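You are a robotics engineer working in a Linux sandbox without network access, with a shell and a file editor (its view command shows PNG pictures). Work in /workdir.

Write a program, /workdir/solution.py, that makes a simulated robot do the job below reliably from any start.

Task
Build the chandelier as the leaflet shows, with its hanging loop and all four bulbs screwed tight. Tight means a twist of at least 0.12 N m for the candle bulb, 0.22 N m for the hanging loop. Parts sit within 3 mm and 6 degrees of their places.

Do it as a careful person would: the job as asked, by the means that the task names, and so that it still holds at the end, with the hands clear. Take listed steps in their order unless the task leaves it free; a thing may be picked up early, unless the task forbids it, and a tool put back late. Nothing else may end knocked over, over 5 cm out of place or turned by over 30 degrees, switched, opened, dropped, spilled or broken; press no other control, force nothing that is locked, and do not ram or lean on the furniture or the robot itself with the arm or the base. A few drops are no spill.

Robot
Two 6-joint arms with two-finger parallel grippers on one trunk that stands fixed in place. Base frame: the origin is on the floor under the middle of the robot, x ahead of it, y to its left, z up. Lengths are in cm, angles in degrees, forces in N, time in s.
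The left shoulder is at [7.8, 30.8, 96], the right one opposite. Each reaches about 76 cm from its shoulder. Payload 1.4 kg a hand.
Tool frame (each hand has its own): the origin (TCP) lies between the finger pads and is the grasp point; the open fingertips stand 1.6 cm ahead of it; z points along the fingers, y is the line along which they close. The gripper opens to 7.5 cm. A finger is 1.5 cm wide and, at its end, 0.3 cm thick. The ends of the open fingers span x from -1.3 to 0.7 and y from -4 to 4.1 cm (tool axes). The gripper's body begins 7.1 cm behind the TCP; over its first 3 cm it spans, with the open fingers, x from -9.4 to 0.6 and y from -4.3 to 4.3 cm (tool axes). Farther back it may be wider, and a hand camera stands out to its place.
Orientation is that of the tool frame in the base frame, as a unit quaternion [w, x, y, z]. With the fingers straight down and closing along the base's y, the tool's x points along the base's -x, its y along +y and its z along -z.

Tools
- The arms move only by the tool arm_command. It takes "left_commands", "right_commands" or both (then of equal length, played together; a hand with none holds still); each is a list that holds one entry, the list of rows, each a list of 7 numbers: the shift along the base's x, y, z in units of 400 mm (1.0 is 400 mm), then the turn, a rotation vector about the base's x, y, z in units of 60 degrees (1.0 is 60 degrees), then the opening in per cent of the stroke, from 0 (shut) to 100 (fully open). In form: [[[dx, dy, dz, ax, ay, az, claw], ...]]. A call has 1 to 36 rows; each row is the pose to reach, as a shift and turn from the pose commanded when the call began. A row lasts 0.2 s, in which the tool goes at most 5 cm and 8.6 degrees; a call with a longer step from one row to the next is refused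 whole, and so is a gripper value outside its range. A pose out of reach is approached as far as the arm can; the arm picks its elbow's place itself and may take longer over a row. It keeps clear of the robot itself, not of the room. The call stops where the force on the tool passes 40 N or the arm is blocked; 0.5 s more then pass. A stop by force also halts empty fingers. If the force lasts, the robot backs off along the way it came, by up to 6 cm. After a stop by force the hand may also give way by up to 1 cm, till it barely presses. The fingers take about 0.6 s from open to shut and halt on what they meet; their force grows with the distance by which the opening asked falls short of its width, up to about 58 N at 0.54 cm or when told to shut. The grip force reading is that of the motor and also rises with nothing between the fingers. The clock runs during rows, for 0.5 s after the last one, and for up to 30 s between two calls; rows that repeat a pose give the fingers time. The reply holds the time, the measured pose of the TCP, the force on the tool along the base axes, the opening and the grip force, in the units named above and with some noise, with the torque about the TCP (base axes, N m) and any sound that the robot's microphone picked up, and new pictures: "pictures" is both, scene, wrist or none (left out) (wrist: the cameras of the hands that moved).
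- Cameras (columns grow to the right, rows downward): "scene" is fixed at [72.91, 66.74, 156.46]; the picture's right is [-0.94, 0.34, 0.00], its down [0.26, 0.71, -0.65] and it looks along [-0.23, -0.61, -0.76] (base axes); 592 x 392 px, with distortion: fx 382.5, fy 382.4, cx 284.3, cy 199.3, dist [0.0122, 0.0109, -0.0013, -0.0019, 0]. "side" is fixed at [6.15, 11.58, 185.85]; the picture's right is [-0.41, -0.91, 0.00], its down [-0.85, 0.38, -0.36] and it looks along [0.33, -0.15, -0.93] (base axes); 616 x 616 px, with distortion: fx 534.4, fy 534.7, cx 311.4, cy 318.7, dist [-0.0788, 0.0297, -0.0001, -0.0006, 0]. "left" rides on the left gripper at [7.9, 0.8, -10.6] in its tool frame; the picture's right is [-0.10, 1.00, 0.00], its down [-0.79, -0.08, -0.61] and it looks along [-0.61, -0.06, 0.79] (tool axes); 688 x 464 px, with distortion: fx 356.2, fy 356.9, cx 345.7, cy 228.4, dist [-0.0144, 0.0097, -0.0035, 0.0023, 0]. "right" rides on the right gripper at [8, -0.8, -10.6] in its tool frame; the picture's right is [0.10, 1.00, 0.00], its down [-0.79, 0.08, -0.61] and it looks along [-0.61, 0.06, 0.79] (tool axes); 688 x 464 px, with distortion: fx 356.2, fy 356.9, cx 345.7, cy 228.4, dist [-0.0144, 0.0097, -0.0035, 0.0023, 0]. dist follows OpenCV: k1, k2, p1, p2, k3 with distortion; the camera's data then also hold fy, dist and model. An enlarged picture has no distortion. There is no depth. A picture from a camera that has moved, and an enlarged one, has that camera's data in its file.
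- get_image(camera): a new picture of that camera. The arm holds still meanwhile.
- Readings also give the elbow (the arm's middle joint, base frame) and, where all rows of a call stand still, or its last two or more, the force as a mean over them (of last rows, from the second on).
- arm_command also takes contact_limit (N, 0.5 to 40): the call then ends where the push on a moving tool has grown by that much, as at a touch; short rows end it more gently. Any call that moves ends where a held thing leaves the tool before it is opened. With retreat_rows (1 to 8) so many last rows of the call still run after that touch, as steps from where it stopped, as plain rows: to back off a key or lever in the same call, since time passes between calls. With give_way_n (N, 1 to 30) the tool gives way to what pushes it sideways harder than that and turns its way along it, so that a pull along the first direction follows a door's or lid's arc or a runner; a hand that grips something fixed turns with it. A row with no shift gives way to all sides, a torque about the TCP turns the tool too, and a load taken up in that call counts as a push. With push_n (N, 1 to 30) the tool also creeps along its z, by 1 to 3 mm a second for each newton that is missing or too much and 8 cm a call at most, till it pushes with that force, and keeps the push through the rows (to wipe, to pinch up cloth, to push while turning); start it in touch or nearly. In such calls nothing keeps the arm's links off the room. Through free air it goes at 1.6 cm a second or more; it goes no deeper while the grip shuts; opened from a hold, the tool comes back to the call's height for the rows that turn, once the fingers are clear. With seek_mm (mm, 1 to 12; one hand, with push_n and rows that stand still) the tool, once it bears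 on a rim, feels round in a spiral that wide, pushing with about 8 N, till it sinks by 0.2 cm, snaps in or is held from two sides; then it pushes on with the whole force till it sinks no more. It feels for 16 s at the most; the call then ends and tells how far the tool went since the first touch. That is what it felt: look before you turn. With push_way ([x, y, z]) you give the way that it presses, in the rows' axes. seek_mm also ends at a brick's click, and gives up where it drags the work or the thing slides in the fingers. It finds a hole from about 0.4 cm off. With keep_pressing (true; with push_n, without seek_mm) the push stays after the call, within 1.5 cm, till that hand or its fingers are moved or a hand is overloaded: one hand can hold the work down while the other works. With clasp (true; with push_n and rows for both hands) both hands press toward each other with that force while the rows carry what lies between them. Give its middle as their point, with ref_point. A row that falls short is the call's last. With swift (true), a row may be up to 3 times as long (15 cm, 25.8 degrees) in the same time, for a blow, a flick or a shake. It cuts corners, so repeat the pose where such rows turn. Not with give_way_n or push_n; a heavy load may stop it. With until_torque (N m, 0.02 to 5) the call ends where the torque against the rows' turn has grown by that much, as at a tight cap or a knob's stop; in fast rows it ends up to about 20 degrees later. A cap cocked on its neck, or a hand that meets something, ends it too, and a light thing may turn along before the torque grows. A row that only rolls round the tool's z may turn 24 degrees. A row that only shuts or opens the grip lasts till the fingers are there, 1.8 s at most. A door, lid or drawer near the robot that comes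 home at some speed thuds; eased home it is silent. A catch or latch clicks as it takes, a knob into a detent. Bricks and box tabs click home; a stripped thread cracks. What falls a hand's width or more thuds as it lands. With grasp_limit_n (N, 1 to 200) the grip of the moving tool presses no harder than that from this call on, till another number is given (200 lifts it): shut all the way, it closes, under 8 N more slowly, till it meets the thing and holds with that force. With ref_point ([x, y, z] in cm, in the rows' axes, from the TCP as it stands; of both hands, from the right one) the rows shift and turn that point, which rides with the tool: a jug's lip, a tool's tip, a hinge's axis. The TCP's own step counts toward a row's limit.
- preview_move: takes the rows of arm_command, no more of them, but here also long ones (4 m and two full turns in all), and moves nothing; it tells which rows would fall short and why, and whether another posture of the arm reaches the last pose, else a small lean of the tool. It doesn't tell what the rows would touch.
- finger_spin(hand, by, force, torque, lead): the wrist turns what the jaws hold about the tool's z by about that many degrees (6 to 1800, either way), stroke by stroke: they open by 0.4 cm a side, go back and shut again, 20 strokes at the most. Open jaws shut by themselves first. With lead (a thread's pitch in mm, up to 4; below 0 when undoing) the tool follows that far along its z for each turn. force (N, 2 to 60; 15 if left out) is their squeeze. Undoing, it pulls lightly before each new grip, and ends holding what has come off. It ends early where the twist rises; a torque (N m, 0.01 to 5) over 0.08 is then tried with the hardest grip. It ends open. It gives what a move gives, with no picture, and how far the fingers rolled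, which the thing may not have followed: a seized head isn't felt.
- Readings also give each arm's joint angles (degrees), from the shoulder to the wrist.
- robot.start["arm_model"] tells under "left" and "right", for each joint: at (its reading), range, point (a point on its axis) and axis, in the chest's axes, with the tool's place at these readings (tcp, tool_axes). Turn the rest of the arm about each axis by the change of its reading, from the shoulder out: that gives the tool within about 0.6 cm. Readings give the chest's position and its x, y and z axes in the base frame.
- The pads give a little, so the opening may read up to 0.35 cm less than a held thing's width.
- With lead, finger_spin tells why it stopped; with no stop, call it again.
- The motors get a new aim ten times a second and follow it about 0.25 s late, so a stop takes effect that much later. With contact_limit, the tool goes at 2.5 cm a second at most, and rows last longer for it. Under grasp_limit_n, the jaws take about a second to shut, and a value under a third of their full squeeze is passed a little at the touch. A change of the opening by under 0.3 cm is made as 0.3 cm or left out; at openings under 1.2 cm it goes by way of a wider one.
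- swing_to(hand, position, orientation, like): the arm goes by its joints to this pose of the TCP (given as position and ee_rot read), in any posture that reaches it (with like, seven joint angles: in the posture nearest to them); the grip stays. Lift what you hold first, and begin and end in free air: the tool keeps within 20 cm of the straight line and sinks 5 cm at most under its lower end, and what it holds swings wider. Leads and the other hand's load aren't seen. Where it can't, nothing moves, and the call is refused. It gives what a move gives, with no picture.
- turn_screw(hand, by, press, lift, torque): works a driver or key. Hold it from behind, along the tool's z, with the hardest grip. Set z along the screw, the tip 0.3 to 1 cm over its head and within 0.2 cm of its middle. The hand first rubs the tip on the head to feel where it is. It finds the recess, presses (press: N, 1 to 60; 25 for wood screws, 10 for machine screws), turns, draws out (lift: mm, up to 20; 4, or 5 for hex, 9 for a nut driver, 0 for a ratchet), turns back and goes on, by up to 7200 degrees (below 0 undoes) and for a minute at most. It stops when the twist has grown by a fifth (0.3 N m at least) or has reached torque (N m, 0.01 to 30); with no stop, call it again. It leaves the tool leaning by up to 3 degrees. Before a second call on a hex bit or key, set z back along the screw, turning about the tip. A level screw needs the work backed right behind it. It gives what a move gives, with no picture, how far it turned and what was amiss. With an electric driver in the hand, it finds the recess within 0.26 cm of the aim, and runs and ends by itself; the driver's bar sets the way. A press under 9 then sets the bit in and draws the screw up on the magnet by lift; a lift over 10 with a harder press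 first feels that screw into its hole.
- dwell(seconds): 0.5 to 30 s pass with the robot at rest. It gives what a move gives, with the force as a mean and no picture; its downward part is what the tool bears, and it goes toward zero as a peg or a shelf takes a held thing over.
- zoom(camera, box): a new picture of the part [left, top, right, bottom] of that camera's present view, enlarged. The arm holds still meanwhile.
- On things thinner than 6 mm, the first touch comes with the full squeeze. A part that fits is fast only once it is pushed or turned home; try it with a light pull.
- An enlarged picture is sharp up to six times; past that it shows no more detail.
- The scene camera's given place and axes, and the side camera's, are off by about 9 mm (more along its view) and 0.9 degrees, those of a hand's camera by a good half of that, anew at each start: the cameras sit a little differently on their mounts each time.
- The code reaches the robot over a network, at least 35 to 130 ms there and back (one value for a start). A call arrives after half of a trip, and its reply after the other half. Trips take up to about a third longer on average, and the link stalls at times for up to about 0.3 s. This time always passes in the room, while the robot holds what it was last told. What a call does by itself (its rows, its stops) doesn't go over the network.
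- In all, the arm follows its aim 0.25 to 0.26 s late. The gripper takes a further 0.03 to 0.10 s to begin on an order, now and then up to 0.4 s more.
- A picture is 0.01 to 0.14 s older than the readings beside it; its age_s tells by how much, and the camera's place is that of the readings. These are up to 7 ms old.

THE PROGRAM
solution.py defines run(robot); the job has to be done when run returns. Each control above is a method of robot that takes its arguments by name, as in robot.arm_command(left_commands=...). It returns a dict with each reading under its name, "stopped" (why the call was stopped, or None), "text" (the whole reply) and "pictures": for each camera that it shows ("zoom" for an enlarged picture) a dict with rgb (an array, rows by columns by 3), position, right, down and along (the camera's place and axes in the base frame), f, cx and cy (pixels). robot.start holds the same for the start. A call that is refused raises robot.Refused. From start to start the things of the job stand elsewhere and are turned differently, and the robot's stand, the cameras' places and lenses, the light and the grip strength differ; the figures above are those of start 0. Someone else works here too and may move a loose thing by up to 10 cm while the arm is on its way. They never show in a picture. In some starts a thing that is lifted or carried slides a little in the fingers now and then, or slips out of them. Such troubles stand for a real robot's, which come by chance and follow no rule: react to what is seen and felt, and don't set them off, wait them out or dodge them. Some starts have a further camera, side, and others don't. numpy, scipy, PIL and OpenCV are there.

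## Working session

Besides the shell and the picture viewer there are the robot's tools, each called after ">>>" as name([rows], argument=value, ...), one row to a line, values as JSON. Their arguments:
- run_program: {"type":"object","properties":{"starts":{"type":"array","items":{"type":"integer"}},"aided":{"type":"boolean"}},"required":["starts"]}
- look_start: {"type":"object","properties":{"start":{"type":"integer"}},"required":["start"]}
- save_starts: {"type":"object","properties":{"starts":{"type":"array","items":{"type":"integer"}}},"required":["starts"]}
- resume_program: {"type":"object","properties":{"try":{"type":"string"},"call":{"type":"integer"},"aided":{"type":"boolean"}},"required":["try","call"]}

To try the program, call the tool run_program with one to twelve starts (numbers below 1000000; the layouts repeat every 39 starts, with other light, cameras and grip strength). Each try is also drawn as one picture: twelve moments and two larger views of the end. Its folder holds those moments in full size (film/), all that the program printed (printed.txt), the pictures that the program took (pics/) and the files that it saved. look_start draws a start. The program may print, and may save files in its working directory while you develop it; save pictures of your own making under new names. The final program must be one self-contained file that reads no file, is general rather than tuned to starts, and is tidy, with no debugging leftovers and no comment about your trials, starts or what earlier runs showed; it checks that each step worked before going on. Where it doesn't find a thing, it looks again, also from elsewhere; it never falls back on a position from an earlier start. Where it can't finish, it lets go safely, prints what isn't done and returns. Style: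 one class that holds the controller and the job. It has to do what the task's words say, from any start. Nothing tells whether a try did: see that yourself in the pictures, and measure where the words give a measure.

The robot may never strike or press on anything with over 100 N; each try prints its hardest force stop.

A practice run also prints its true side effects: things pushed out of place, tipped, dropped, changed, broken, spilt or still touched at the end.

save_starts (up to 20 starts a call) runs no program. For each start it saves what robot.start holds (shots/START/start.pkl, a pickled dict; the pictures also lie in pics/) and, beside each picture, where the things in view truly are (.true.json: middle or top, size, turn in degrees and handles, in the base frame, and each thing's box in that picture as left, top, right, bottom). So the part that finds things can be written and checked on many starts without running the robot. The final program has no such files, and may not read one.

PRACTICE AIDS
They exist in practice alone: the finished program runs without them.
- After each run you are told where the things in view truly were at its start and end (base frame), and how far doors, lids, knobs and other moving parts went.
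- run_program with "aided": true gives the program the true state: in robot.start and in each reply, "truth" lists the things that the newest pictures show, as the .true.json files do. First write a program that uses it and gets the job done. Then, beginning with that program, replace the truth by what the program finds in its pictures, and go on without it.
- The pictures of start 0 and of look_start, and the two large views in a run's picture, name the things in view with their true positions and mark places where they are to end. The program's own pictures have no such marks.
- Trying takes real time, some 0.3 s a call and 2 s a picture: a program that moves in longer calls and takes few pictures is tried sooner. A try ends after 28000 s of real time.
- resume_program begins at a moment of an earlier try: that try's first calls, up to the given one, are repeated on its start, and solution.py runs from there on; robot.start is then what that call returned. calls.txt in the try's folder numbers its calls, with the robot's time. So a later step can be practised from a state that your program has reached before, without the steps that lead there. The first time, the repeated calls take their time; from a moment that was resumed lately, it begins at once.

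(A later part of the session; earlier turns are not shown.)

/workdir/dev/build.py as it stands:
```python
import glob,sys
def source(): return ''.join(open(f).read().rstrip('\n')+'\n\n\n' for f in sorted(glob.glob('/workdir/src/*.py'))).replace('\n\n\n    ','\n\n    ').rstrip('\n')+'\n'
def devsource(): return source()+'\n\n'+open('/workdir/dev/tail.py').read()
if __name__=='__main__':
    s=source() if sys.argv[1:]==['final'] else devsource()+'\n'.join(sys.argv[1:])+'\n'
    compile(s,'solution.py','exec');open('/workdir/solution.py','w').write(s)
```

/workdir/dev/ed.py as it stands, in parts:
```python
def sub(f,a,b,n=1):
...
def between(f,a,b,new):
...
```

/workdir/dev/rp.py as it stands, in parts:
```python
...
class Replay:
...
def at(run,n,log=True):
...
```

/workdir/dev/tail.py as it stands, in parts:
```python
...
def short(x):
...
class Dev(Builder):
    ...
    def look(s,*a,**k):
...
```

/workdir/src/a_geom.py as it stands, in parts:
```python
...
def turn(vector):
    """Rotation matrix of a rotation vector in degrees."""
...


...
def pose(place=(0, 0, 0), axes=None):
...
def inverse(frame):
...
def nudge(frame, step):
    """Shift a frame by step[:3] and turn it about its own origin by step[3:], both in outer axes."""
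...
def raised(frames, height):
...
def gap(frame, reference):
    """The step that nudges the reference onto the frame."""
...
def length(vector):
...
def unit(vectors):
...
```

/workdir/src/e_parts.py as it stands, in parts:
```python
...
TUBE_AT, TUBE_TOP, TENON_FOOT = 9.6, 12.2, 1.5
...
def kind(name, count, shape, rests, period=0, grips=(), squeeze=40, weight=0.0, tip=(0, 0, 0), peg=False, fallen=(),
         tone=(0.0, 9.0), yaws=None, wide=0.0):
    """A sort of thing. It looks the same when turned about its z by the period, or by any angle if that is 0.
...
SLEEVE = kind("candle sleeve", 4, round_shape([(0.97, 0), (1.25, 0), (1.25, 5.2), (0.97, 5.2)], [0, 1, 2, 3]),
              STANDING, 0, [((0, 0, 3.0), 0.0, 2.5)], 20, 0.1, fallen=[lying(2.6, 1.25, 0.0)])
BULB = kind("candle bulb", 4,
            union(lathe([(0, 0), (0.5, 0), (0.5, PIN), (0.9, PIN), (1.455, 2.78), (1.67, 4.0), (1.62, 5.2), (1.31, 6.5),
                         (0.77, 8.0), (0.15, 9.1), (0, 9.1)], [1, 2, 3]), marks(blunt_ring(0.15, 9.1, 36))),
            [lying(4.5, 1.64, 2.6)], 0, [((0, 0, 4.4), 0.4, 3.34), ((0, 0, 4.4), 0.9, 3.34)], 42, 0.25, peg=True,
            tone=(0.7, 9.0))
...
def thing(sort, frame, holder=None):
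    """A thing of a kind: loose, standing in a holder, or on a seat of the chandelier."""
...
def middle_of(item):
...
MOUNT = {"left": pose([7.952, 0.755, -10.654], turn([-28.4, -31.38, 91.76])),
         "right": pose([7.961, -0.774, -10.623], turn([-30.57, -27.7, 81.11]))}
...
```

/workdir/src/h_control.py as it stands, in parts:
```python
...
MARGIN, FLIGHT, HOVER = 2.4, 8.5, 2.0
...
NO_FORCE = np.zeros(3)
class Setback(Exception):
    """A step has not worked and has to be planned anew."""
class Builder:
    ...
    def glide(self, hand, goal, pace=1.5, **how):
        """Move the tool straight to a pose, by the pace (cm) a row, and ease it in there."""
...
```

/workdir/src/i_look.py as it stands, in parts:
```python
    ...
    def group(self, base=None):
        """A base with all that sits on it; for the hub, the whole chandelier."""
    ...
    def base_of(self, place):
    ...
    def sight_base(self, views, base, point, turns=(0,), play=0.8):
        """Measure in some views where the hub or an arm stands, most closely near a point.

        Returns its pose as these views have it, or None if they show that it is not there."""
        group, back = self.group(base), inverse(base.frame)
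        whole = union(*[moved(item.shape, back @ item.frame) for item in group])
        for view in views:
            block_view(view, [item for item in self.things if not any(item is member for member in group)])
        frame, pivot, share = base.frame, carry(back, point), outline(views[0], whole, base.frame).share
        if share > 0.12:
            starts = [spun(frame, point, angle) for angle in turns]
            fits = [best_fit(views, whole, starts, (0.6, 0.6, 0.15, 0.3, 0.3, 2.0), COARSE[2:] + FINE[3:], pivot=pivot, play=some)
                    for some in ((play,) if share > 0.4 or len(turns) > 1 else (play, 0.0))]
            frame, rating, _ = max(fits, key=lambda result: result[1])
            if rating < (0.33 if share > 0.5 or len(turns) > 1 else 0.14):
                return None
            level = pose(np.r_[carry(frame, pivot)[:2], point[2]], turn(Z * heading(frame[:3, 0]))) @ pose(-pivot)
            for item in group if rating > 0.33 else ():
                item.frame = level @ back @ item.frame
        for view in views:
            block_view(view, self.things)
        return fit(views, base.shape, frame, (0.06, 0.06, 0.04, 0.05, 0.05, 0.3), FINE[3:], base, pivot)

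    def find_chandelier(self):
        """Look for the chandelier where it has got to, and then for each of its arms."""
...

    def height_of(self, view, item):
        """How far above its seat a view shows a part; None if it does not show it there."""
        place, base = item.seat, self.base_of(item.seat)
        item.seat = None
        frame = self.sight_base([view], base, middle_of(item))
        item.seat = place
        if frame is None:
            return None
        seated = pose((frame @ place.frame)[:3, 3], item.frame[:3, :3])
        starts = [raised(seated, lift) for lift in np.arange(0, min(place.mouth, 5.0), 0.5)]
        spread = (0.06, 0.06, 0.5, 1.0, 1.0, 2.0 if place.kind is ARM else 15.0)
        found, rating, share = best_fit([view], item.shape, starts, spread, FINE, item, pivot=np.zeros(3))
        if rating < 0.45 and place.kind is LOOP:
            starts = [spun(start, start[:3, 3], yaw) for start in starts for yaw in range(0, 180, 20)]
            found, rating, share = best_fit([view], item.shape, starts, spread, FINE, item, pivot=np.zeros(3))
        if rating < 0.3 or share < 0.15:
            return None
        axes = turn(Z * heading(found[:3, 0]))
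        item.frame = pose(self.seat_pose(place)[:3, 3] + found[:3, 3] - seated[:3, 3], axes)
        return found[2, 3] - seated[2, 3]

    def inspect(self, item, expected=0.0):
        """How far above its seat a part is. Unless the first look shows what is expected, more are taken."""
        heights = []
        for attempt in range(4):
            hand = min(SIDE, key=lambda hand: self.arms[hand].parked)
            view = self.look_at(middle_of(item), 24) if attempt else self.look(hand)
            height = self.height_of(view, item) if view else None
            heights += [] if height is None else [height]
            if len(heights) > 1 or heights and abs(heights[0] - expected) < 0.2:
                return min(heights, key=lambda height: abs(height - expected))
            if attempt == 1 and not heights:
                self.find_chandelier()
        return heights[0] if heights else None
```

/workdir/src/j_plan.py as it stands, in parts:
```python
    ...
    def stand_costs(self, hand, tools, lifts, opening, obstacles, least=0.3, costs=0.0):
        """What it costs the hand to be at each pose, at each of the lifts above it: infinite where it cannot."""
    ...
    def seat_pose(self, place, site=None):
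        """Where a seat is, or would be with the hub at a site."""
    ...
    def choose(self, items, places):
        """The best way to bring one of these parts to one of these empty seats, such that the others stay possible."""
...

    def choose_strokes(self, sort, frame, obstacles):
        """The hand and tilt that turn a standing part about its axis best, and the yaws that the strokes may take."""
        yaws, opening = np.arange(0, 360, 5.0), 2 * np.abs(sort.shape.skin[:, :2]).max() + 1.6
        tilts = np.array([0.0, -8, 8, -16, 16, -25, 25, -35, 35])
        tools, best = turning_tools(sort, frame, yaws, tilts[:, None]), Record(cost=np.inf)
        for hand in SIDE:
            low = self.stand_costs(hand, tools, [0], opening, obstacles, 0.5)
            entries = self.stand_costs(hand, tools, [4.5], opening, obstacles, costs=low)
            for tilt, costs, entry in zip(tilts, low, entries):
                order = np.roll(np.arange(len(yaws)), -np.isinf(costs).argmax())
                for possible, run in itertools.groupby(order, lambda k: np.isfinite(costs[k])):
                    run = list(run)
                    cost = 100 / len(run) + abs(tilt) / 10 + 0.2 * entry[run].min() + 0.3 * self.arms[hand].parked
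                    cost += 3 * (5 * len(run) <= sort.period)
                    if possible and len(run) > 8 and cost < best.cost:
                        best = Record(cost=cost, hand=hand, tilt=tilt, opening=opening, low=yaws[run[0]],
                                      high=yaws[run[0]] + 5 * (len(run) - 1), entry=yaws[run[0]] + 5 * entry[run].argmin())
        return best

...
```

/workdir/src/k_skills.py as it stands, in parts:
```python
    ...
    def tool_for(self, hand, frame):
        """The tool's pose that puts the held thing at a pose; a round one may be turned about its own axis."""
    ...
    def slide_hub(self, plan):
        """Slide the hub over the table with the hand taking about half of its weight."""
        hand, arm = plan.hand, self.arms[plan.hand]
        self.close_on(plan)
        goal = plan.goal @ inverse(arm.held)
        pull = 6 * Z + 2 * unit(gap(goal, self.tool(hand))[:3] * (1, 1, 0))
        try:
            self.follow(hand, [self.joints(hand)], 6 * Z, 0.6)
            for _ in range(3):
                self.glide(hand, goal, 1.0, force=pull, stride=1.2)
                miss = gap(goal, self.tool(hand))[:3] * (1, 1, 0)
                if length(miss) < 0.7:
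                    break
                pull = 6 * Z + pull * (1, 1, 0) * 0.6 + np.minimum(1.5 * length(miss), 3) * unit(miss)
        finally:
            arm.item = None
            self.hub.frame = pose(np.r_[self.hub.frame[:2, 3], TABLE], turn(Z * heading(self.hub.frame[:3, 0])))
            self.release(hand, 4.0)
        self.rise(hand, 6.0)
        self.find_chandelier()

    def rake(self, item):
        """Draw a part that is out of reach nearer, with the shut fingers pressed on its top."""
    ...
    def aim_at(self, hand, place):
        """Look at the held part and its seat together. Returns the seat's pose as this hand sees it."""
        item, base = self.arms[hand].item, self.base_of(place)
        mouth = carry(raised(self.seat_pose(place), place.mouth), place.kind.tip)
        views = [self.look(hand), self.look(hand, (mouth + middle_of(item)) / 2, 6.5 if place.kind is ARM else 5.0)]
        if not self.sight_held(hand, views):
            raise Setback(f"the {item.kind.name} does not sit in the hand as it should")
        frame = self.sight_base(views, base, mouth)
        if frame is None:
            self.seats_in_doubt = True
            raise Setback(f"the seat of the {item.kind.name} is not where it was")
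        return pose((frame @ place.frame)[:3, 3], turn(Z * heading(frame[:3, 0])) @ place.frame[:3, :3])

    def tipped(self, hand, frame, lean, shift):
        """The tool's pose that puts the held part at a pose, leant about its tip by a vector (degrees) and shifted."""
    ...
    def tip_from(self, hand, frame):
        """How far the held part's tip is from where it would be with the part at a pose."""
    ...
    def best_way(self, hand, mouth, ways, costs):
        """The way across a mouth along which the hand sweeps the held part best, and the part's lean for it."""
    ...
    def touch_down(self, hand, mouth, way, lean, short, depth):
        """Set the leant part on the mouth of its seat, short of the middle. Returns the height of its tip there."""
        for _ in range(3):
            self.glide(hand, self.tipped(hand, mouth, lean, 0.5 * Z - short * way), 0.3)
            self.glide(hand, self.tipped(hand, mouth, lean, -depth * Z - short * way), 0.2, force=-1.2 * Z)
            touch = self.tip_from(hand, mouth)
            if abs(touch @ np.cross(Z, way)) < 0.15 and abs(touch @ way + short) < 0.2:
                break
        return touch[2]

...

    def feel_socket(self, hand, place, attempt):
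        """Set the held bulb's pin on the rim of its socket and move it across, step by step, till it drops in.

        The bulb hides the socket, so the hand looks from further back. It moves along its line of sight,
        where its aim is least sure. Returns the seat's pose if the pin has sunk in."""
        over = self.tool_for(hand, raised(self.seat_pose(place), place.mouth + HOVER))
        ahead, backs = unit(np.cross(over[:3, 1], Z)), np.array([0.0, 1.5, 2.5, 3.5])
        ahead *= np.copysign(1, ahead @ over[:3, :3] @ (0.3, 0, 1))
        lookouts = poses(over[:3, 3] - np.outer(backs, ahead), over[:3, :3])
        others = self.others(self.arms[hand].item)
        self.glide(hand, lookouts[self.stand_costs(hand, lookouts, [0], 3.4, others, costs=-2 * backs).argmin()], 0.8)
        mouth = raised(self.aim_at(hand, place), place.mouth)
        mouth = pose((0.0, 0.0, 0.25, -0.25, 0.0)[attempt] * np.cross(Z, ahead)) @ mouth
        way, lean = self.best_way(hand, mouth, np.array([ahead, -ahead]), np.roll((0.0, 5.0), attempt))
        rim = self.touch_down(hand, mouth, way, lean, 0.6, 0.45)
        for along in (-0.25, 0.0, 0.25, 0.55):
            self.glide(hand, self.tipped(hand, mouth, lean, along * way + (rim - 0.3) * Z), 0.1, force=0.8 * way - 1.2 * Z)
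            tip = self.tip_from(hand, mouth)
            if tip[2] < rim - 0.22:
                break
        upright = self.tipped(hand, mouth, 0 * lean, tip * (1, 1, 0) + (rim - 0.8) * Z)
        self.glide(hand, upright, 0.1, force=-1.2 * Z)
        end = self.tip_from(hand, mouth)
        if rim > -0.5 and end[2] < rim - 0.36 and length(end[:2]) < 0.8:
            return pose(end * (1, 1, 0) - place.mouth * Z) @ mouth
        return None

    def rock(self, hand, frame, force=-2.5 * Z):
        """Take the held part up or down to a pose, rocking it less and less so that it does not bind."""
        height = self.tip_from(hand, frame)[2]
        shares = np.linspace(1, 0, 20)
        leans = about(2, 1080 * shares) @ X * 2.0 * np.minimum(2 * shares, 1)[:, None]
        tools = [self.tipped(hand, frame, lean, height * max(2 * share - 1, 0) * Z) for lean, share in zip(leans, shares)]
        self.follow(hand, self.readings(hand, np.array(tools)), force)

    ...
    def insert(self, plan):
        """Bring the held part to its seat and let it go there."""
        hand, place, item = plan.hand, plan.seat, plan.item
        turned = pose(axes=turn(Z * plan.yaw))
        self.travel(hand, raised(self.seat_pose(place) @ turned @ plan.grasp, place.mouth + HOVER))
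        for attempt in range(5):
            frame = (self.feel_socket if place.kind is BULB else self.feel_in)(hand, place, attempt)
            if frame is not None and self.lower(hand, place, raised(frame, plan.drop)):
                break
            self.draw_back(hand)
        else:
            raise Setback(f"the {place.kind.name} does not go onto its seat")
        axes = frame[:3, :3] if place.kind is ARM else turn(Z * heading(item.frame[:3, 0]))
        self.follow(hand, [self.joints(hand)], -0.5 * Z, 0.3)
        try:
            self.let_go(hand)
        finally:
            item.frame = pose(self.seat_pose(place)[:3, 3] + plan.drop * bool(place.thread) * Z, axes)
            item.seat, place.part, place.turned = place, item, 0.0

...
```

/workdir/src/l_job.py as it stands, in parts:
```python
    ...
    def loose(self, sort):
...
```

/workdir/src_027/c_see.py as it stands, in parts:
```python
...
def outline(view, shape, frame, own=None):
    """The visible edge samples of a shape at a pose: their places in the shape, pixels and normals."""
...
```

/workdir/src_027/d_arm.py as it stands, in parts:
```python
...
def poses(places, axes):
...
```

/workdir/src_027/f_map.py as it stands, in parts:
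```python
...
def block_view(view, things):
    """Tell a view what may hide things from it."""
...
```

```bash
cd /workdir; cat dev/ed.py; sed -n 35,140p dev/tail.py; cat src/g_room.py
```

```text
def sub(f,a,b,n=1):
    f='/workdir/src/'+f if '/' not in f else f
    s=open(f).read();assert a in s,(f,a);open(f,'w').write(s.replace(a,b) if n==0 else s.replace(a,b,n))
def between(f,a,b,new):
    f='/workdir/src/'+f if '/' not in f else f
    s=open(f).read();i=s.index(a);j=s.index(b,i) if b else len(s);open(f,'w').write(s[:i]+new+s[j:])
class Dev(Builder):
    n=0;depth=0;last_view=None
    quiet=0;record=False
    def log(s,*a):
        if s.quiet: return
        s.logf.write(f'{s.n:4d} {s.state["t"]:6.1f} '+' '*s.depth+' '.join(str(x) for x in a)+'\n');s.logf.flush()
    def call(s,control,**k):
        r=super().call(control,**k);s.n+=1
        if s.record:
            with open('replies.pkl','ab') as f: pickle.dump((s.n,control,{**{a:b for a,b in r.items() if a!='truth'},'pictures':{c:{**p,'rgb':cv2.imencode('.png',p['rgb'],[cv2.IMWRITE_PNG_COMPRESSION,1])[1]} for c,p in (r.get('pictures') or {}).items()}}),f)
        more=[l for l in r['text'].split('\n') if l.strip() and 'stops so far' not in l and not l.strip().startswith(('left','right','chest','t:','pictures'))] if control not in('zoom','get_image') else []
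        if more or r.get('stopped'): s.log('!',r.get('stopped'),*more)
        return r
    def look(s,*a,**k):
        v=super().look(*a,**k);v.n=s.n;s.last_view=v;s.prev_views=(getattr(s,'prev_views',[])+[v])[-2:];return v
    def follow(s,hand,path,force=None,*a,**k):
        try: return super().follow(hand,path,force,*a,**k)
        finally:
            arm=s.arms[hand];e=gap(s.read(hand),links(hand,np.array(path)[-1])[3])
            s.log('.',hand[0],len(path),s.tool(hand)[:3,3],'miss',e,'' if force is None else f'F{np.reshape(force,(-1,3))[-1]}',np.array(s.state[hand+'_force']).round(0),f'op {s.state[hand+"_opening"]}',*(['tip',carry(arm.item.frame,arm.item.kind.tip)-getattr(s,'mouth',np.zeros(3))] if arm.item else []))
    def tip_from(s,hand,frame):
        r=super().tip_from(hand,frame);s.log('tip',r);return r
    def tipped(s,hand,frame,lean,shift):
        s.mouth=carry(frame,s.arms[hand].item.kind.tip);return super().tipped(hand,frame,lean,shift)
def wrap_(name,save=False,pic=False,args=True):
    inner=getattr(Dev,name)
    def f(s,*a,**k):
        if save: dump_state(s,f'state_{s.n:04d}_{name}.pkl')
        t0=time.process_time()
        if not name.startswith(('choose','in_the','grip','twist','sight','height','aim')): s.log(name,*[short(x) for x in a if args])
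        s.depth+=1;s.quiet+=name=='choose_site';held={h:x.held for h,x in s.arms.items()};r='EXC'
        try:
            r=inner(s,*a,**k);return r
        except Setback as e: r='SETBACK '+str(e);raise
        finally:
            s.depth-=1;s.quiet-=name=='choose_site';dt=time.process_time()-t0;extra=[]
            if name=='sight_held': extra=[gap(s.arms[a[0]].held,held[a[0]])]
            if name=='sight_loose': extra=[short(a[1]),round(a[1].rating,2)]
            if r is not None or extra: s.log('->',name,short(r),*extra,f'cpu {dt:.1f}' if dt>0.5 else '')
            if pic and s.last_view is not None: cv2.imwrite(f'v{s.last_view.n:04d}_{name}.jpg',np.hstack([cv2.resize(overlay(v,s.things),(688,464)) for v in (s.prev_views if name=='aim_at' else [s.last_view])]))
    setattr(Dev,name,f)
_best_fit=best_fit;CUR=[None]
def best_fit(views,shape,frames,*a,**k):
    r=_best_fit(views,shape,frames,*a,**k)
    if CUR[0] and sys._getframe(1).f_code.co_name not in('polish','discover'): CUR[0].log('fit',sys._getframe(1).f_code.co_name,f'{r[1]:.2f} share {r[2]:.2f}',gap(r[0],frames[0]))
    return r
for _n in('survey','mount','make_room','screw'):
    if hasattr(Dev,_n): wrap_(_n,save=True,args=_n!='mount')
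for _n in('choose','choose_spot','choose_strokes','choose_slide','choose_site','in_the_way','take','insert','set_down','slide_hub','feel_in','feel_socket','rake','choose_rake','comb','find_chandelier','twist','grip','sight_held','finish','inspect','rock','lower'):
    if hasattr(Dev,_n): wrap_(_n,args=_n in('comb',))
for _n in('sight_loose','aim_at','height_of'): wrap_(_n,pic=True,args=False)
def run(robot):
    if robot.start['t']>1: robot.start['pictures']=pickle.load(open('/workdir/shots/0/start.pkl','rb'))['pictures']
    Dev.record=True;b=Dev(robot);b.logf=open('log.txt','w');CUR[0]=b
    if os.path.exists('/workdir/dev/resume.txt') and robot.start['t']>1:
        st=min((Un(open(f,'rb')).load() for f in open('/workdir/dev/resume.txt').read().split()),key=lambda st:abs(st['state']['t']-robot.start['t']));st.pop('state');vars(b).update(st);b.depth=0;patch(b)
    import builtins;globals()['print']=lambda *a:(b.log('PRINT',*a),builtins.print(*a))
    try: b.build()
    except BaseException: b.log(traceback.format_exc());traceback.print_exc(limit=-2)
    dump_state(b,'state_end.pkl');print('calls',b.n,'cpu',round(time.process_time()),'MB',__import__('resource').getrusage(0).ru_maxrss//1024,'seated',sum(bool(p.part) for st in b.steps for p in st))
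_persist=Dev.recover
def _rec(s):
    if s.setbacks>3: raise RuntimeError('dev abort')
    _persist(s)
Dev.recover=_rec
# ---------------------------------------------------------------- room to move

# Balls (x, y, z, radius) that fill the links. A finger's are in rows: z, radius, first x, last x, count.
FINGER_ROWS = ((1.3, 0.2, -0.45, 0.45, 2), (0.6, 0.27, -1.15, 0.45, 3), (-0.3, 0.35, -1.85, 0.35, 3),
               (-1.4, 0.45, -2.8, 0.25, 3), (-2.8, 0.75, -3.8, 0.0, 3), (-4.5, 1.1, -5.6, -0.4, 3), (-5.8, 1.35, -8.2, -0.7, 4))
BODY_BALLS = ([(x, y, -8.3, 1.5) for x in (-8, -5.7, -3.2, -0.9) for y in (-3, -1, 1, 3)]
              + [(-4.45, 0, -11.5, 3.1), (-4.45, 0, -15.5, 3.1), (-8.3, 0, -10.2, 1.6), (8.3, 0, -12, 2.5)]
              + [(x, 0, -12.5, 0.9) for x in (1, 3, 5)])
LINK_BALLS = (np.array([(0, 0, UPPER_ARM, 5.0)]), np.array([(x, 0, 6, 4.8) for x in (0, 6, 12, 18)], float),
              np.array([(0, 0, 0, 4.6), (3, 0, -WRIST, 3.9), (7, 0, -WRIST, 3.9)]))
PARK = np.array([-45.0, -35.0, 115.0, 75.0, 90.0, 0.0])
YAWS, TILTS = np.arange(-180, 180, 15.0), np.arange(-150, 151, 7.5)


def hand_balls(opening):
    fingers = [(x, side * (opening / 2 + radius), z, radius) for z, radius, first, last, count in FINGER_ROWS
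               for x in np.linspace(first, last, count) for side in (1, -1)]
    balls = np.array(fingers + BODY_BALLS)
    balls[:, 3] += 0.04 * np.maximum(-balls[:, 2], 0)
    return balls


def arm_balls(hand, joints, errors, tool_balls):
    """Centres and radii of the balls of an arm for each row of joint readings."""
    frames = foot_error(hand, errors) @ np.array(links(hand, joints + joint_errors(hand, joints, errors, 0.0)))
    balls = (*LINK_BALLS, tool_balls)
    centres = [some[:, :3] @ frame[:, :3, :3].transpose(0, 2, 1) + frame[:, None, :3, 3] for frame, some in zip(frames, balls)]
    return np.concatenate(centres, 1), np.vstack(balls)[:, 3]


def clearances(centres, radii, obstacles):
    """For each row of balls, the room between them and each obstacle."""
    result = np.full((len(centres), len(obstacles)), FIELD_REACH)
    points = centres.reshape(-1, 3)
    squares, sizes = (points ** 2).sum(1), np.tile(radii, len(centres))
    for k, item in enumerate(obstacles):
        middle = middle_of(item)
        near = np.flatnonzero(squares - 2 * points @ middle + middle @ middle < (item.shape.radius + sizes + 4) ** 2)
        if len(near):
            room = np.full(len(points), FIELD_REACH)
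            room[near] = distance_to(item.shape, carry(inverse(item.frame), points[near])) - sizes[near]
            result[:, k] = room.reshape(len(centres), -1).min(1)
    return result


def trunk_for(hand):
    """The robot as this hand has to avoid it: its plate, mast and the arms' feet, and the other arm at rest."""
    centres, radii = arm_balls(OTHER[hand], PARK[None], ERROR_MEAN, hand_balls(STROKE))
    blocks = [((-30, -44, 60), (15.5, 44, 90)), ((-8, -6, 90), (6, 6, 190)),
              ((centres[0] - radii[:, None]).min(0), (centres[0] + radii[:, None]).max(0))]
    blocks += [(foot(side) - (5.5, 5.5, 6), foot(side) + (5.5, 5.5, 5)) for side in SIDE]
    shape = union(*[hull(list(itertools.product(*zip(*block)))) for block in blocks])
    return Record(shape=shape, frame=np.eye(4))


def grasps_of(sort):
    """The ways to hold a kind, by grip, tilt and yaw: the tool's pose in the thing's frame, and what each costs.

    Where the tip lies aside of the grip, the fingers should close along that line: so the camera sees the tip."""
    if sort.grasps is None:
        axes = aim(YAWS[None, :], TILTS[:, None])
        tools = np.array([poses(np.array(point) - ahead * axes[..., 2], axes) for point, ahead, _ in sort.grips])
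        balls = hand_balls(sort.grips[0][2])
        balls[-len(BODY_BALLS):, 3] += 0.9
        centres = balls[:, :3] @ np.swapaxes(tools[..., :3, :3], -1, -2) + tools[..., None, :3, 3]
        room = (distance_to(sort.shape, centres.reshape(-1, 3)).reshape(centres.shape[:-1]) - balls[:, 3]).min(-1)
        costs = np.minimum((TILTS[:, None] / 45) ** 2, 4) + 0.2 * np.arange(len(tools))[:, None, None]
        askew = np.cos(np.radians(YAWS)) ** 2 * (sort.grips[0][0][0] > 0)
        costs = costs + 4 * askew + 12 * (askew > 0.3)
        sort.grasps = Record(tools=tools, costs=np.where(room > -0.3, costs, np.inf), width=sort.grips[0][2])
    return sort.grasps


def turning_tools(sort, frame, yaws, tilts):
    """The tool's poses for turning a standing part about its axis, with the fingertips clear of what it sits on."""
    (point, ahead, _), axes = sort.grips[0], aim(yaws, tilts)
    return poses(carry(frame, point) - max(ahead, 1.9 - point[2]) * axes[..., 2], axes)


def girth(sort, frame):
    """The width past which the fingers come down to their grip on a thing at this pose."""
    return max(sort.grips[0][2], sort.wide * is_upright(frame))


def hover_over(item):
    """How far the hand rises from a thing till its fingers are clear of it."""
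    top = carry(item.frame, item.shape.skin)[:, 2].max()
    return float(np.clip(top - carry(item.frame, item.kind.grips[0][0])[2] + 2.8, 4.5, 7.5))


def joint_steps(hand, start, end, stride):
    """Joint angles from start to end, so close that the tool goes a stride (cm) or twice as many degrees at most."""
    tools = links(hand, np.linspace(start, end, 9))[3]
    shift = np.linalg.norm(np.diff(tools[:, :3, 3], axis=0), axis=1).max()
    cosine = ((tools[1:, :3, :3] * tools[:-1, :3, :3]).sum((1, 2)).min() - 1) / 2
    count = 8 * max(shift, np.degrees(np.arccos(min(cosine, 1))) / 2) / stride
    return np.linspace(start, end, int(count) + 2)[1:]


def find_way(hand, start, goal, free, random):
    """Joint angles to pass between two postures, such that free() holds all along; None if there is no way."""
    def grow(tree, target):
        """Extend the tree's nearest branch toward a target. Returns whether it has got there."""
        branch = min(tree, key=lambda branch: length((branch[-1] - target) * (1, 1, 0.9, 0.5, 0.4, 0.3)))
        steps = joint_steps(hand, branch[-1], target, 0.9)
        count = np.r_[free(steps), False].argmin()
        if count == len(steps) or count > 2:
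            tree.append(branch + [target if count == len(steps) else steps[2 * count // 3]])
        return count == len(steps)

    trees = [[start]], [[goal]]
    if grow(trees[0], goal):
        return [goal]
    for attempt in range(500):
        tree, other = trees[attempt % 2], trees[1 - attempt % 2]
        near = tree[random.integers(len(tree))][-1]
        stray = random.normal((0, -0.7, -0.3, 0.3, 0, 0), (0.8, 1, 1.3, 1, 0.6, 1.0)) * random.choice((1.5, 4, 8, 14))
        known = len(tree)
        pull = max(0, random.uniform(-0.5, 0.4)) * (other[0][0] - near)
        grow(tree, np.clip(near + pull + stray, LOWEST + 2, HIGHEST - 2))
        if len(tree) > known and grow(other, tree[-1][-1]):
            way = trees[0][-1] + trees[1][-1][-2::-1]
            break
    else:
        return None
    for _ in range(8 * len(way)):
        first, last = np.sort(random.uniform(-0.3, len(way) - 0.7, 2).clip(0, len(way) - 1))
        ends = [np.array([np.interp(at, range(len(way)), angles) for angles in np.transpose(way)]) for at in (first, last)]
        if np.ceil(last) - np.floor(first) > 1 and free(joint_steps(hand, *ends, 0.9)).all():
            way = way[:int(np.ceil(first))] + ends + way[int(last) + 1:]
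    return way[1:]
```

```bash
cd /workdir/dev; cat > /tmp/q.py <<'E'
from rp import *
import rp,copy
rp.dump_state=lambda *a:None
np.set_printoptions(precision=2,suppress=True,linewidth=200)
r=Replay('029_start10',0)
def view_at(b,n,hand):
    k=n
    while r.rep[k][0]!='arm_command': k-=1
    b.state.update({a:v for a,v in r.rep[k][1].items() if a!='pictures'})
    b.robot.n=n-1
    return b.look(hand)
def square(b):
    for place in (place for place in b.steps[0] if place.part):
        change = b.seat_pose(place) @ inverse(place.part.frame)
        print('   off',gap(place.part.frame@pose(TUBE_AT*X),b.seat_pose(place)@pose(TUBE_AT*X))[[0,1,5]],end='')
        for item in b.group(place.part): item.frame = change @ item.frame
    print()
for n in (906,908,910,917,921):
  for shift in (0,14):
    b=at('029_start10',912,log=True)
    v=view_at(b,n,'right')
    square(b)
    for t in b.group(): t.frame=pose(shift*Y)@t.frame
    f=b.sight_base([v],b.hub,b.hub.frame[:3,3],np.arange(-45,45,5),3.0)
    if not shift:
      print(n,short(b.hub.frame))
      for p in b.steps[0]: b.sight_base([v],p.part,middle_of(p.part))
E
PYTHONPATH=$PYTHONPATH:. python /tmp/q.py
```

```text
   off [-0.23 -0.02  0.07]   off [ 0.08 -0.05 -0.69]   off [-0.05  0.16 -0.22]   off [-0.83 -0.07 -0.3 ]
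 913 1752.4 fit sight_base 0.38 share 0.87 [ 0.05  0.17  0.04 -0.03  0.04 45.77]
906 <[33.71  1.63 74.  ] tilt 0 yaw 46>
 913 1752.4 fit sight_base 0.40 share 0.24 [-0.13  0.29  0.01  0.03  0.07  0.27]
 913 1752.4 fit sight_base 0.24 share 0.23 [ 0.02  0.01 -0.02  0.01  0.01 -0.02]
 913 1752.4 fit sight_base 0.58 share 0.88 [-0.02  0.03 -0.07  0.24  0.12  0.45]
 913 1752.4 fit sight_base 0.59 share 0.28 [0.13 0.   0.02 0.13 0.01 0.94]
 913 1752.4 fit sight_base 0.27 share 0.27 [ 0.19 -0.06  0.   -0.05 -0.03 -0.89]
 913 1752.4 fit sight_base 0.40 share 0.88 [ 0.61  0.71 -0.01  0.05 -0.04  0.28]
   off [-0.23 -0.02  0.07]   off [ 0.08 -0.05 -0.69]   off [-0.05  0.16 -0.22]   off [-0.83 -0.07 -0.3 ]
 913 1752.4 fit sight_base 0.13 share 0.67 [-0.87  3.69  0.18 -0.21  0.26 49.06]
   off [-0.23 -0.02  0.07]   off [ 0.08 -0.05 -0.69]   off [-0.05  0.16 -0.22]   off [-0.83 -0.07 -0.3 ]
 913 1765.6 fit sight_base 0.35 share 0.83 [ 0.08  0.17  0.04  0.06  0.05 45.42]
908 <[33.75  1.64 74.  ] tilt 0 yaw 45>
 913 1765.6 fit sight_base 0.57 share 0.85 [-0.06  0.14  0.02  0.06  0.09  1.44]
 913 1765.6 fit sight_base 0.64 share 0.42 [-0.18  0.03 -0.04 -0.01  0.09 -0.22]
 913 1765.6 fit sight_base 0.51 share 0.87 [ 0.17 -0.08  0.11 -0.04 -0.01  1.47]
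 913 1765.6 fit sight_base 0.27 share 0.65 [ 0.33  0.19 -0.03  0.01 -0.03  1.71]
   off [-0.23 -0.02  0.07]   off [ 0.08 -0.05 -0.69]   off [-0.05  0.16 -0.22]   off [-0.83 -0.07 -0.3 ]
 913 1765.6 fit sight_base 0.07 share 0.61 [-2.66  0.44  0.02 -0.08 -0.09 64.37]
   off [-0.23 -0.02  0.07]   off [ 0.08 -0.05 -0.69]   off [-0.05  0.16 -0.22]   off [-0.83 -0.07 -0.3 ]
 913 1778.6 fit sight_base 0.35 share 0.83 [ 0.12  0.28  0.    0.1  -0.03 49.9 ]
910 <[33.78  1.75 74.  ] tilt 0 yaw 50>
 913 1778.6 fit sight_base 0.48 share 0.33 [ 0.3   0.02 -0.02  0.07  0.13 -1.91]
 913 1778.6 fit sight_base 0.16 share 0.30 [-0.02 -0.03  0.01  0.    0.03  0.32]
 913 1778.6 fit sight_base 0.50 share 0.72 [ 0.29  0.25 -0.02  0.03  0.04 -2.03]
 913 1778.6 fit sight_base 0.47 share 0.58 [-0.37  0.25  0.07  0.25 -0.05 -0.89]
 913 1778.6 fit sight_base 0.46 share 0.90 [-0.14 -0.14 -0.01  0.12  0.04  1.14]
   off [-0.23 -0.02  0.07]   off [ 0.08 -0.05 -0.69]   off [-0.05  0.16 -0.22]   off [-0.83 -0.07 -0.3 ]
 913 1778.6 fit sight_base 0.10 share 0.63 [ 0.06  3.34  0.18 -0.13  0.14 44.01]
   off [-0.23 -0.02  0.07]   off [ 0.08 -0.05 -0.69]   off [-0.05  0.16 -0.22]   off [-0.83 -0.07 -0.3 ]
 913 1810.1 fit sight_base 0.37 share 0.81 [ 0.19  0.14  0.01  0.06 -0.01 49.89]
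917 <[33.85  1.61 74.  ] tilt 0 yaw 50>
 913 1810.1 fit sight_base 0.58 share 0.59 [ 0.02 -0.06  0.02  0.12  0.05 -3.02]
 913 1810.1 fit sight_base 0.50 share 0.89 [ 0.45  0.45 -0.05  0.24 -0.02 -0.77]
 913 1810.1 fit sight_base 0.45 share 0.39 [-0.44  0.5   0.01  0.13 -0.16 -0.33]
 913 1810.1 fit sight_base 0.49 share 0.75 [-0.16 -0.12  0.03 -0.1  -0.01  0.86]
   off [-0.23 -0.02  0.07]   off [ 0.08 -0.05 -0.69]   off [-0.05  0.16 -0.22]   off [-0.83 -0.07 -0.3 ]
 913 1810.1 fit sight_base 0.06 share 0.83 [ 1.69  0.72  0.06 -0.06  0.14 29.95]
   off [-0.23 -0.02  0.07]   off [ 0.08 -0.05 -0.69]   off [-0.05  0.16 -0.22]   off [-0.83 -0.07 -0.3 ]
 913 1836.4 fit sight_base 0.33 share 0.92 [ 0.26  0.18  0.    0.04 -0.02 49.85]
921 <[33.66  1.47 74.  ] tilt 0 yaw 45>
 913 1836.4 fit sight_base 0.36 share 0.28 [-0.06  0.43  0.04  0.03  0.02  0.31]
 913 1836.4 fit sight_base 0.08 share 0.23 [0.1  0.14 0.02 0.02 0.01 0.01]
 913 1836.4 fit sight_base 0.56 share 0.88 [ 0.16  0.06 -0.08  0.15 -0.    0.79]
 913 1836.4 fit sight_base 0.49 share 0.57 [ 0.41 -0.09  0.08  0.24 -0.1   0.28]
 913 1836.4 fit sight_base 0.30 share 0.88 [ 0.42  0.52  0.06 -0.    0.01  1.67]
   off [-0.23 -0.02  0.07]   off [ 0.08 -0.05 -0.69]   off [-0.05  0.16 -0.22]   off [-0.83 -0.07 -0.3 ]
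 913 1836.4 fit sight_base 0.16 share 0.75 [ 0.11  3.34  0.14 -0.14  0.13 43.98]
```

```bash
cd /workdir; rm -f dev/resume.txt; cat > /tmp/e.py <<'E'
from ed import *
between('k_skills.py','    def feel_socket(','    def rock(','''    def press(self, hand, mouth, lean, shift, push):
        """Press the leant part lightly toward a place at its seat's mouth. Returns where its tip has got to.

        A jolt as the thread takes may stop the arm, which then goes on."""
        tool = self.tipped(hand, mouth, lean, shift)
        try:
            self.glide(hand, tool, 0.1, force=push - 1.2 * Z)
        except Setback:
            self.glide(hand, tool, 0.1, force=push - 1.2 * Z)
        return self.tip_from(hand, mouth)

    def feel_socket(self, hand, place, attempt):
        """Set the held bulb's pin on the rim of its socket and move it across, step by step, till it drops in.

        It moves along the camera's line of sight, where the aim is least sure. Returns the seat's pose if the pin
        has sunk to where the thread begins; beside the socket it would sink further."""
        over = self.tool_for(hand, raised(self.seat_pose(place), place.mouth + HOVER))
        ahead = unit(np.cross(over[:3, 1], Z))
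        ahead *= np.copysign(1, ahead @ over[:3, :3] @ (0.3, 0, 1))
        self.glide(hand, self.choose_lookout(hand, place, over, ahead), 0.8)
        mouth = raised(self.aim_at(hand, place), place.mouth)
        if self.tool(hand)[2, 3] < over[2, 3] - 1:
            self.glide(hand, over, 0.8)
        mouth = pose((0.0, 0.0, 0.25, -0.25, 0.0)[attempt] * np.cross(Z, ahead)) @ mouth
        way, lean = self.best_way(hand, mouth, np.array([ahead, -ahead]), np.roll((0.0, 5.0), attempt))
        rim = self.touch_down(hand, mouth, way, lean, 0.6, 0.45)
        if rim < -0.5:
            return None
        for along in (-0.25, 0.0, 0.25, 0.55):
            tip = self.press(hand, mouth, lean, along * way + (rim - 0.3) * Z, 0.8 * way)
            if tip[2] < rim - 0.22:
                break
        tip = self.press(hand, mouth, 0 * lean, tip * (1, 1, 0) + (rim - 0.8) * Z, NO_FORCE)
        if 0.36 < rim - tip[2] < 0.92 and length(tip[:2]) < 0.8:
            return pose(tip * (1, 1, 0) - place.mouth * Z) @ mouth
        return None

''')
sub('k_skills.py',"            if abs(touch @ np.cross(Z, way)) < 0.15 and abs(touch @ way + short) < 0.2:","            if touch[2] < -0.6 or abs(touch @ np.cross(Z, way)) < 0.15 and abs(touch @ way + short) < 0.2:")
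sub('k_skills.py',"""        else:
            raise Setback(f"the {place.kind.name} does not go onto its seat")""","""        else:
            self.seats_in_doubt = True
            raise Setback(f"the {place.kind.name} does not go onto its seat")""")
sub('j_plan.py','    def choose_strokes(','''    def choose_lookout(self, hand, place, over, ahead):
        """Where, near its pose over a seat, the hand's camera sees most of that seat past the held part."""
        arm = self.arms[hand]
        steps = np.array(list(itertools.product((0, -2.5, -5, -7.5), (0, -3, 3), (0, 3, -2, -4))))
        steps = steps[steps[:, 2] >= np.where(steps[:, 0] < -4, 0.6 * steps[:, 0], 0)]
        tools = poses(over[:3, 3] + steps @ np.array([ahead, np.cross(Z, ahead), Z]), over[:3, :3])
        others, mount = self.others(arm.item), nudge(MOUNT[hand], arm.errors[15:])
        costs = self.stand_costs(hand, tools, [0], 3.4, others, 0.8, 0.12 * np.linalg.norm(steps, axis=1))
        for k in np.flatnonzero(np.isfinite(costs)):
            view = Record(**{**vars(arm.lens), "frame": tools[k] @ mount, "mount": mount, "opening": 3.4})
            block_view(view, others + [thing(arm.item.kind, tools[k] @ arm.held)])
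            for part in self.group(self.base_of(place)):
                costs[k] -= (4 if part.kind is SLEEVE else 1) * outline(view, part.shape, part.frame, part).share
        return tools[costs.argmin()]

    def choose_strokes(''')
sub('i_look.py','''            if rating < (0.33 if share > 0.5 or len(turns) > 1 else 0.14):
                return None''','''            sure = 0.34 - 0.005 * len(group)
            if rating < (sure if share > 0.5 or len(turns) > 1 else 0.14):
                return None''')
sub('i_look.py','for item in group if rating > 0.33 else ():','for item in group if rating > sure else ():')
sub('i_look.py','    def height_of(','''    def find_seats(self):
        """Forget how the arms were seen to sit in the hub, and look for the chandelier anew."""
        for place in (place for place in self.steps[0] if place.part):
            change = self.seat_pose(place) @ inverse(place.part.frame)
            for item in self.group(place.part):
                item.frame = change @ item.frame
        self.find_chandelier()
        self.seats_in_doubt = False

    def height_of(''')
sub('i_look.py','''            if attempt == 1 and not heights:
                self.find_chandelier()''','''            if attempt == 1 and not heights:
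                self.find_seats()''')
sub('l_job.py','''            self.find_chandelier()
            self.seats_in_doubt = False
''','''            self.find_seats()
''')
E
PYTHONPATH=/workdir/dev python /tmp/e.py; cd dev; cat > /tmp/q.py <<'E'
from rp import *
import rp,copy,glob
rp.dump_state=lambda *a:None
np.set_printoptions(precision=2,suppress=True,linewidth=200)
for f in sorted(glob.glob('/workdir/runs/02[789]_*/state_[0-9]*_mount.pkl')):
    run=f.split('/')[3];n=int(os.path.basename(f)[6:10])
    if n<520: continue
    try: b=at(run,n,log=False)
    except Exception as e: print(run,n,e);continue
    if not all(p.done for p in b.steps[-2]) or any(p.part and not p.done for p in b.steps[-1]) or not b.loose(BULB): continue
    b.setbacks=0
    plan=b.choose(b.loose(BULB),[p for p in b.steps[-1] if not p.part])
    if np.isinf(plan.cost): continue
    hand,place=plan.hand,plan.seat;arm=b.arms[hand];arm.item=plan.item;arm.held=inverse(plan.grasp)
    over=raised(b.seat_pose(place)@pose(axes=turn(Z*plan.yaw))@plan.grasp,place.mouth+HOVER)
    ahead = unit(np.cross(over[:3, 1], Z));ahead *= np.copysign(1, ahead @ over[:3, :3] @ (0.3, 0, 1))
    t0=time.process_time();t=b.choose_lookout(hand,place,over,ahead);dt=time.process_time()-t0
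    def shares(t):
        mount=nudge(MOUNT[hand],arm.errors[15:])
        view = Record(**{**vars(arm.lens), "frame": t @ mount, "mount": mount, "opening": 3.4})
        block_view(view, b.others(arm.item) + [thing(BULB, t @ arm.held)])
        return np.array([outline(view,p.shape,p.frame,p).share for p in sorted(b.group(b.base_of(place)),key=lambda p:p.kind.name)])
    d=t[:3,3]-over[:3,3]
    print(run,n,f'cost {plan.cost:.1f} pitch {np.degrees(np.arcsin(-over[2,2])):.0f} cam', 'above' if over[2,0]>0 else 'below',np.array([d@ahead,d@np.cross(Z,ahead),d[2]]),shares(t),'old',shares(pose(-3.5*ahead)@over),f'{dt:.2f}')
E
PYTHONPATH=$PYTHONPATH:. python /tmp/q.py
```

```text
027_start12 597 cost 1.8 pitch 45 cam above [-5.  3. -2.] [0.33 0.42 0.81] old [0.16 0.09 0.12] 0.44
027_start12 663 cost 1.8 pitch 45 cam above [-5.  3. -2.] [0.35 0.41 0.81] old [0.18 0.1  0.17] 0.42
027_start12 740 cost 2.1 pitch 45 cam above [-5. -0. -2.] [0.32 0.37 0.85] old [0.16 0.15 0.27] 0.42
027_start12 817 cost 1.8 pitch 45 cam above [-7.5 -0.  -2. ] [0.3  0.66 0.87] old [0.19 0.17 0.32] 0.41
027_start12 906 cost 5.3 pitch 38 cam above [-5. -3. -2.] [0.19 0.31 0.87] old [0.03 0.   0.  ] 0.46
027_start12 966 cost 4.9 pitch 37 cam above [-5. -3. -2.] [0.19 0.31 0.87] old [0.02 0.   0.  ] 0.45
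027_start12 1026 cost 5.4 pitch 38 cam above [-5. -3. -2.] [0.19 0.31 0.87] old [0.03 0.   0.  ] 0.46
027_start12 1112 cost 18.0 pitch 30 cam above [0. 0. 3.] [0.27 0.52 0.81] old [0.01 0.28 0.  ] 0.38
027_start12 1191 cost 6.6 pitch 30 cam below [-2.5 -3.   3. ] [0.1  0.   0.11] old [0.12 0.   0.54] 0.05
027_start15 543 cost 2.3 pitch 45 cam above [-7.5  0.  -2. ] [0.29 0.66 0.96] old [0.19 0.13 0.16] 0.47
027_start15 619 cost 2.8 pitch 45 cam above [-5.  3.  0.] [0.18 0.3  0.77] old [0.09 0.17 0.21] 0.26
027_start15 686 cost 5.6 pitch 23 cam above [0. 0. 0.] [0.17 0.53 0.73] old [0.02 0.45 0.01] 0.46
027_start15 756 cost 9.2 pitch 15 cam below [0. 0. 3.] [0. 0. 0.] old [0.11 0.   0.42] 0.02
027_start17 562 cost 2.4 pitch 45 cam above [-5.  3. -2.] [0.31 0.33 0.8 ] old [0.21 0.1  0.23] 0.38
027_start17 640 cost 5.2 pitch 30 cam above [0. 0. 3.] [0.26 0.47 0.9 ] old [0.02 0.24 0.03] 0.50
027_start17 713 cost 5.5 pitch 8 cam below [0. 0. 0.] [0.   0.   0.41] old [0.   0.   0.43] 0.09
027_start17 778 cost 13.2 pitch 15 cam below [-7.5  3.  -4. ] [0.04 0.64 0.75] old [0.12 0.   0.42] 0.26
027_start17 780 cost 4.8 pitch 45 cam above [0. 0. 3.] [0.03 0.32 0.48] old [0.06 0.1  0.15] 0.09
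027_start17 783 cost 13.6 pitch 15 cam below [-7.5  3.  -4. ] [0.04 0.64 0.75] old [0.12 0.   0.42] 0.27
027_start18 570 cost 2.9 pitch 38 cam above [0. 0. 3.] [0.18 0.58 0.65] old [0.01 0.   0.  ] 0.33
027_start18 650 cost 3.1 pitch 45 cam above [-7.5 -3.  -2. ] [0.33 0.68 0.87] old [0.14 0.11 0.17] 0.47
027_start18 753 cost 3.7 pitch 15 cam below [-7.5 -3.  -4. ] [0.05 0.63 0.76] old [0.12 0.   0.37] 0.34
027_start18 770 cost 3.6 pitch 15 cam below [-7.5 -3.  -4. ] [0.05 0.63 0.76] old [0.12 0.   0.37] 0.34
027_start18 870 cost 5.1 pitch 37 cam above [-7.5  3.  -4. ] [0.3  0.68 0.79] old [0.03 0.05 0.  ] 0.40
027_start39 571 cost 1.9 pitch 45 cam above [-7.5 -3.  -2. ] [0.32 0.68 0.95] old [0.12 0.04 0.11] 0.46
027_start39 636 cost 2.1 pitch 45 cam above [-7.5  3.   0. ] [0.32 0.66 0.97] old [0.12 0.08 0.12] 0.41
027_start39 701 cost 2.7 pitch 45 cam above [-7.5  3.  -4. ] [0.29 0.66 0.98] old [0.16 0.07 0.15] 0.26
027_start39 792 cost 5.4 pitch 45 cam above [-7.5 -3.  -4. ] [0.33 0.66 0.94] old [0.01 0.04 0.07] 0.09
027_start4 622 cost 2.2 pitch 38 cam above [-7.5 -3.  -4. ] [0.31 0.69 0.95] old [0.04 0.03 0.  ] 0.46
027_start4 725 cost 4.1 pitch 30 cam below [0. 0. 0.] [0.13 0.   0.39] old [0.12 0.   0.5 ] 0.16
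027_start4 824 cost 4.6 pitch 38 cam above [0. 0. 3.] [0.23 0.47 0.66] old [0.09 0.02 0.  ] 0.44
027_start4 917 cost 2.7 pitch 45 cam above [-7.5  0.  -4. ] [0.33 0.67 0.94] old [0.1  0.09 0.21] 0.15
027_start4 979 cost 2.7 pitch 45 cam above [-7.5 -0.  -4. ] [0.33 0.67 0.94] old [0.1  0.09 0.21] 0.14
027_start42 556 cost 2.1 pitch 45 cam above [-5. -3. -2.] [0.32 0.48 0.93] old [0.19 0.14 0.29] 0.47
027_start42 686 cost 1.9 pitch 45 cam above [-5.  3. -2.] [0.32 0.37 0.82] old [0.26 0.15 0.31] 0.47
027_start42 769 cost 2.1 pitch 45 cam above [-5.  3. -2.] [0.32 0.38 0.81] old [0.26 0.15 0.36] 0.47
027_start42 835 cost 3.3 pitch 45 cam above [-5. -3. -2.] [0.32 0.48 0.93] old [0.19 0.14 0.29] 0.42
027_start42 852 cost 2.4 pitch 45 cam above [-5. -3. -2.] [0.32 0.48 0.93] old [0.19 0.14 0.29] 0.43
027_start42 914 cost 2.4 pitch 45 cam above [-5. -3. -2.] [0.34 0.48 0.93] old [0.21 0.14 0.29] 0.42
027_start42 974 cost 2.3 pitch 45 cam above [-5. -3. -2.] [0.34 0.48 0.93] old [0.21 0.14 0.29] 0.42
027_start44 552 cost 2.1 pitch 45 cam above [-7.5  3.  -2. ] [0.32 0.67 1.  ] old [0.16 0.08 0.22] 0.39
027_start44 618 cost 3.0 pitch 45 cam above [-5. -3. -2.] [0.31 0.37 0.87] old [0.15 0.08 0.15] 0.39
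027_start44 679 cost 2.7 pitch 38 cam above [0. 0. 3.] [0.21 0.58 0.66] old [0.05 0.03 0.  ] 0.39
027_start44 775 cost 13.4 pitch 15 cam below [-7.5 -3.  -4. ] [0.05 0.6  0.76] old [0.12 0.   0.35] 0.28
027_start44 861 cost 4.1 pitch 30 cam below [-7.5  0.  -2. ] [0.04 0.59 0.68] old [0.12 0.   0.48] 0.12
027_start44 896 cost 3.6 pitch 30 cam below [-7.5  0.  -2. ] [0.04 0.59 0.68] old [0.12 0.   0.48] 0.10
027_start44 915 cost 3.8 pitch 30 cam below [-7.5  0.  -2. ] [0.04 0.59 0.68] old [0.12 0.   0.48] 0.10
027_start44 934 cost 3.8 pitch 30 cam below [-7.5  0.  -2. ] [0.04 0.59 0.68] old [0.12 0.   0.48] 0.11
027_start48 593 cost 1.1 pitch 68 cam below [0. 0. 0.] [0.14 0.42 0.92] old [0.26 0.7  0.67] 0.34
027_start48 659 cost 1.8 pitch 45 cam above [-7.5  0.  -4. ] [0.28 0.66 0.8 ] old [0.16 0.07 0.09] 0.36
027_start48 741 cost 2.1 pitch 45 cam above [-7.5  3.  -2. ] [0.28 0.65 0.8 ] old [0.15 0.03 0.09] 0.36
027_start48 814 cost 1.8 pitch 45 cam above [-7.5  3.  -2. ] [0.28 0.65 0.8 ] old [0.15 0.03 0.09] 0.35
027_start48 847 cost 1.8 pitch 45 cam above [-7.5  3.  -2. ] [0.28 0.65 0.8 ] old [0.15 0.03 0.09] 0.35
028_start42 556 cost 2.1 pitch 45 cam above [-5. -3. -2.] [0.32 0.48 0.93] old [0.19 0.14 0.29] 0.41
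028_start42 627 cost 2.9 pitch 30 cam below [-5. -3. -2.] [0.12 0.61 0.7 ] old [0.12 0.   0.59] 0.33
028_start42 709 cost 3.7 pitch 45 cam above [-5.  3. -2.] [0.31 0.37 0.82] old [0.25 0.15 0.31] 0.41
028_start42 786 cost 7.6 pitch 30 cam below [-7.5  3.   0. ] [0.11 0.3  0.69] old [0.11 0.   0.57] 0.08
029_start10 617 cost 2.1 pitch 45 cam above [-5.  3. -2.] [0.31 0.37 0.81] old [0.15 0.09 0.1 ] 0.42
029_start10 689 cost 3.3 pitch 30 cam above [0. 0. 0.] [0.18 0.44 0.79] old [0.02 0.24 0.  ] 0.37
029_start10 763 cost 4.6 pitch 8 cam below [0. 0. 0.] [0.07 0.   0.42] old [0.08 0.   0.44] 0.29
029_start10 792 cost 4.6 pitch 8 cam below [0. 0. 0.] [0.07 0.   0.42] old [0.08 0.   0.44] 0.33
029_start10 869 cost 4.6 pitch 8 cam below [0. 0. 0.] [0.07 0.   0.42] old [0.08 0.   0.44] 0.23
```

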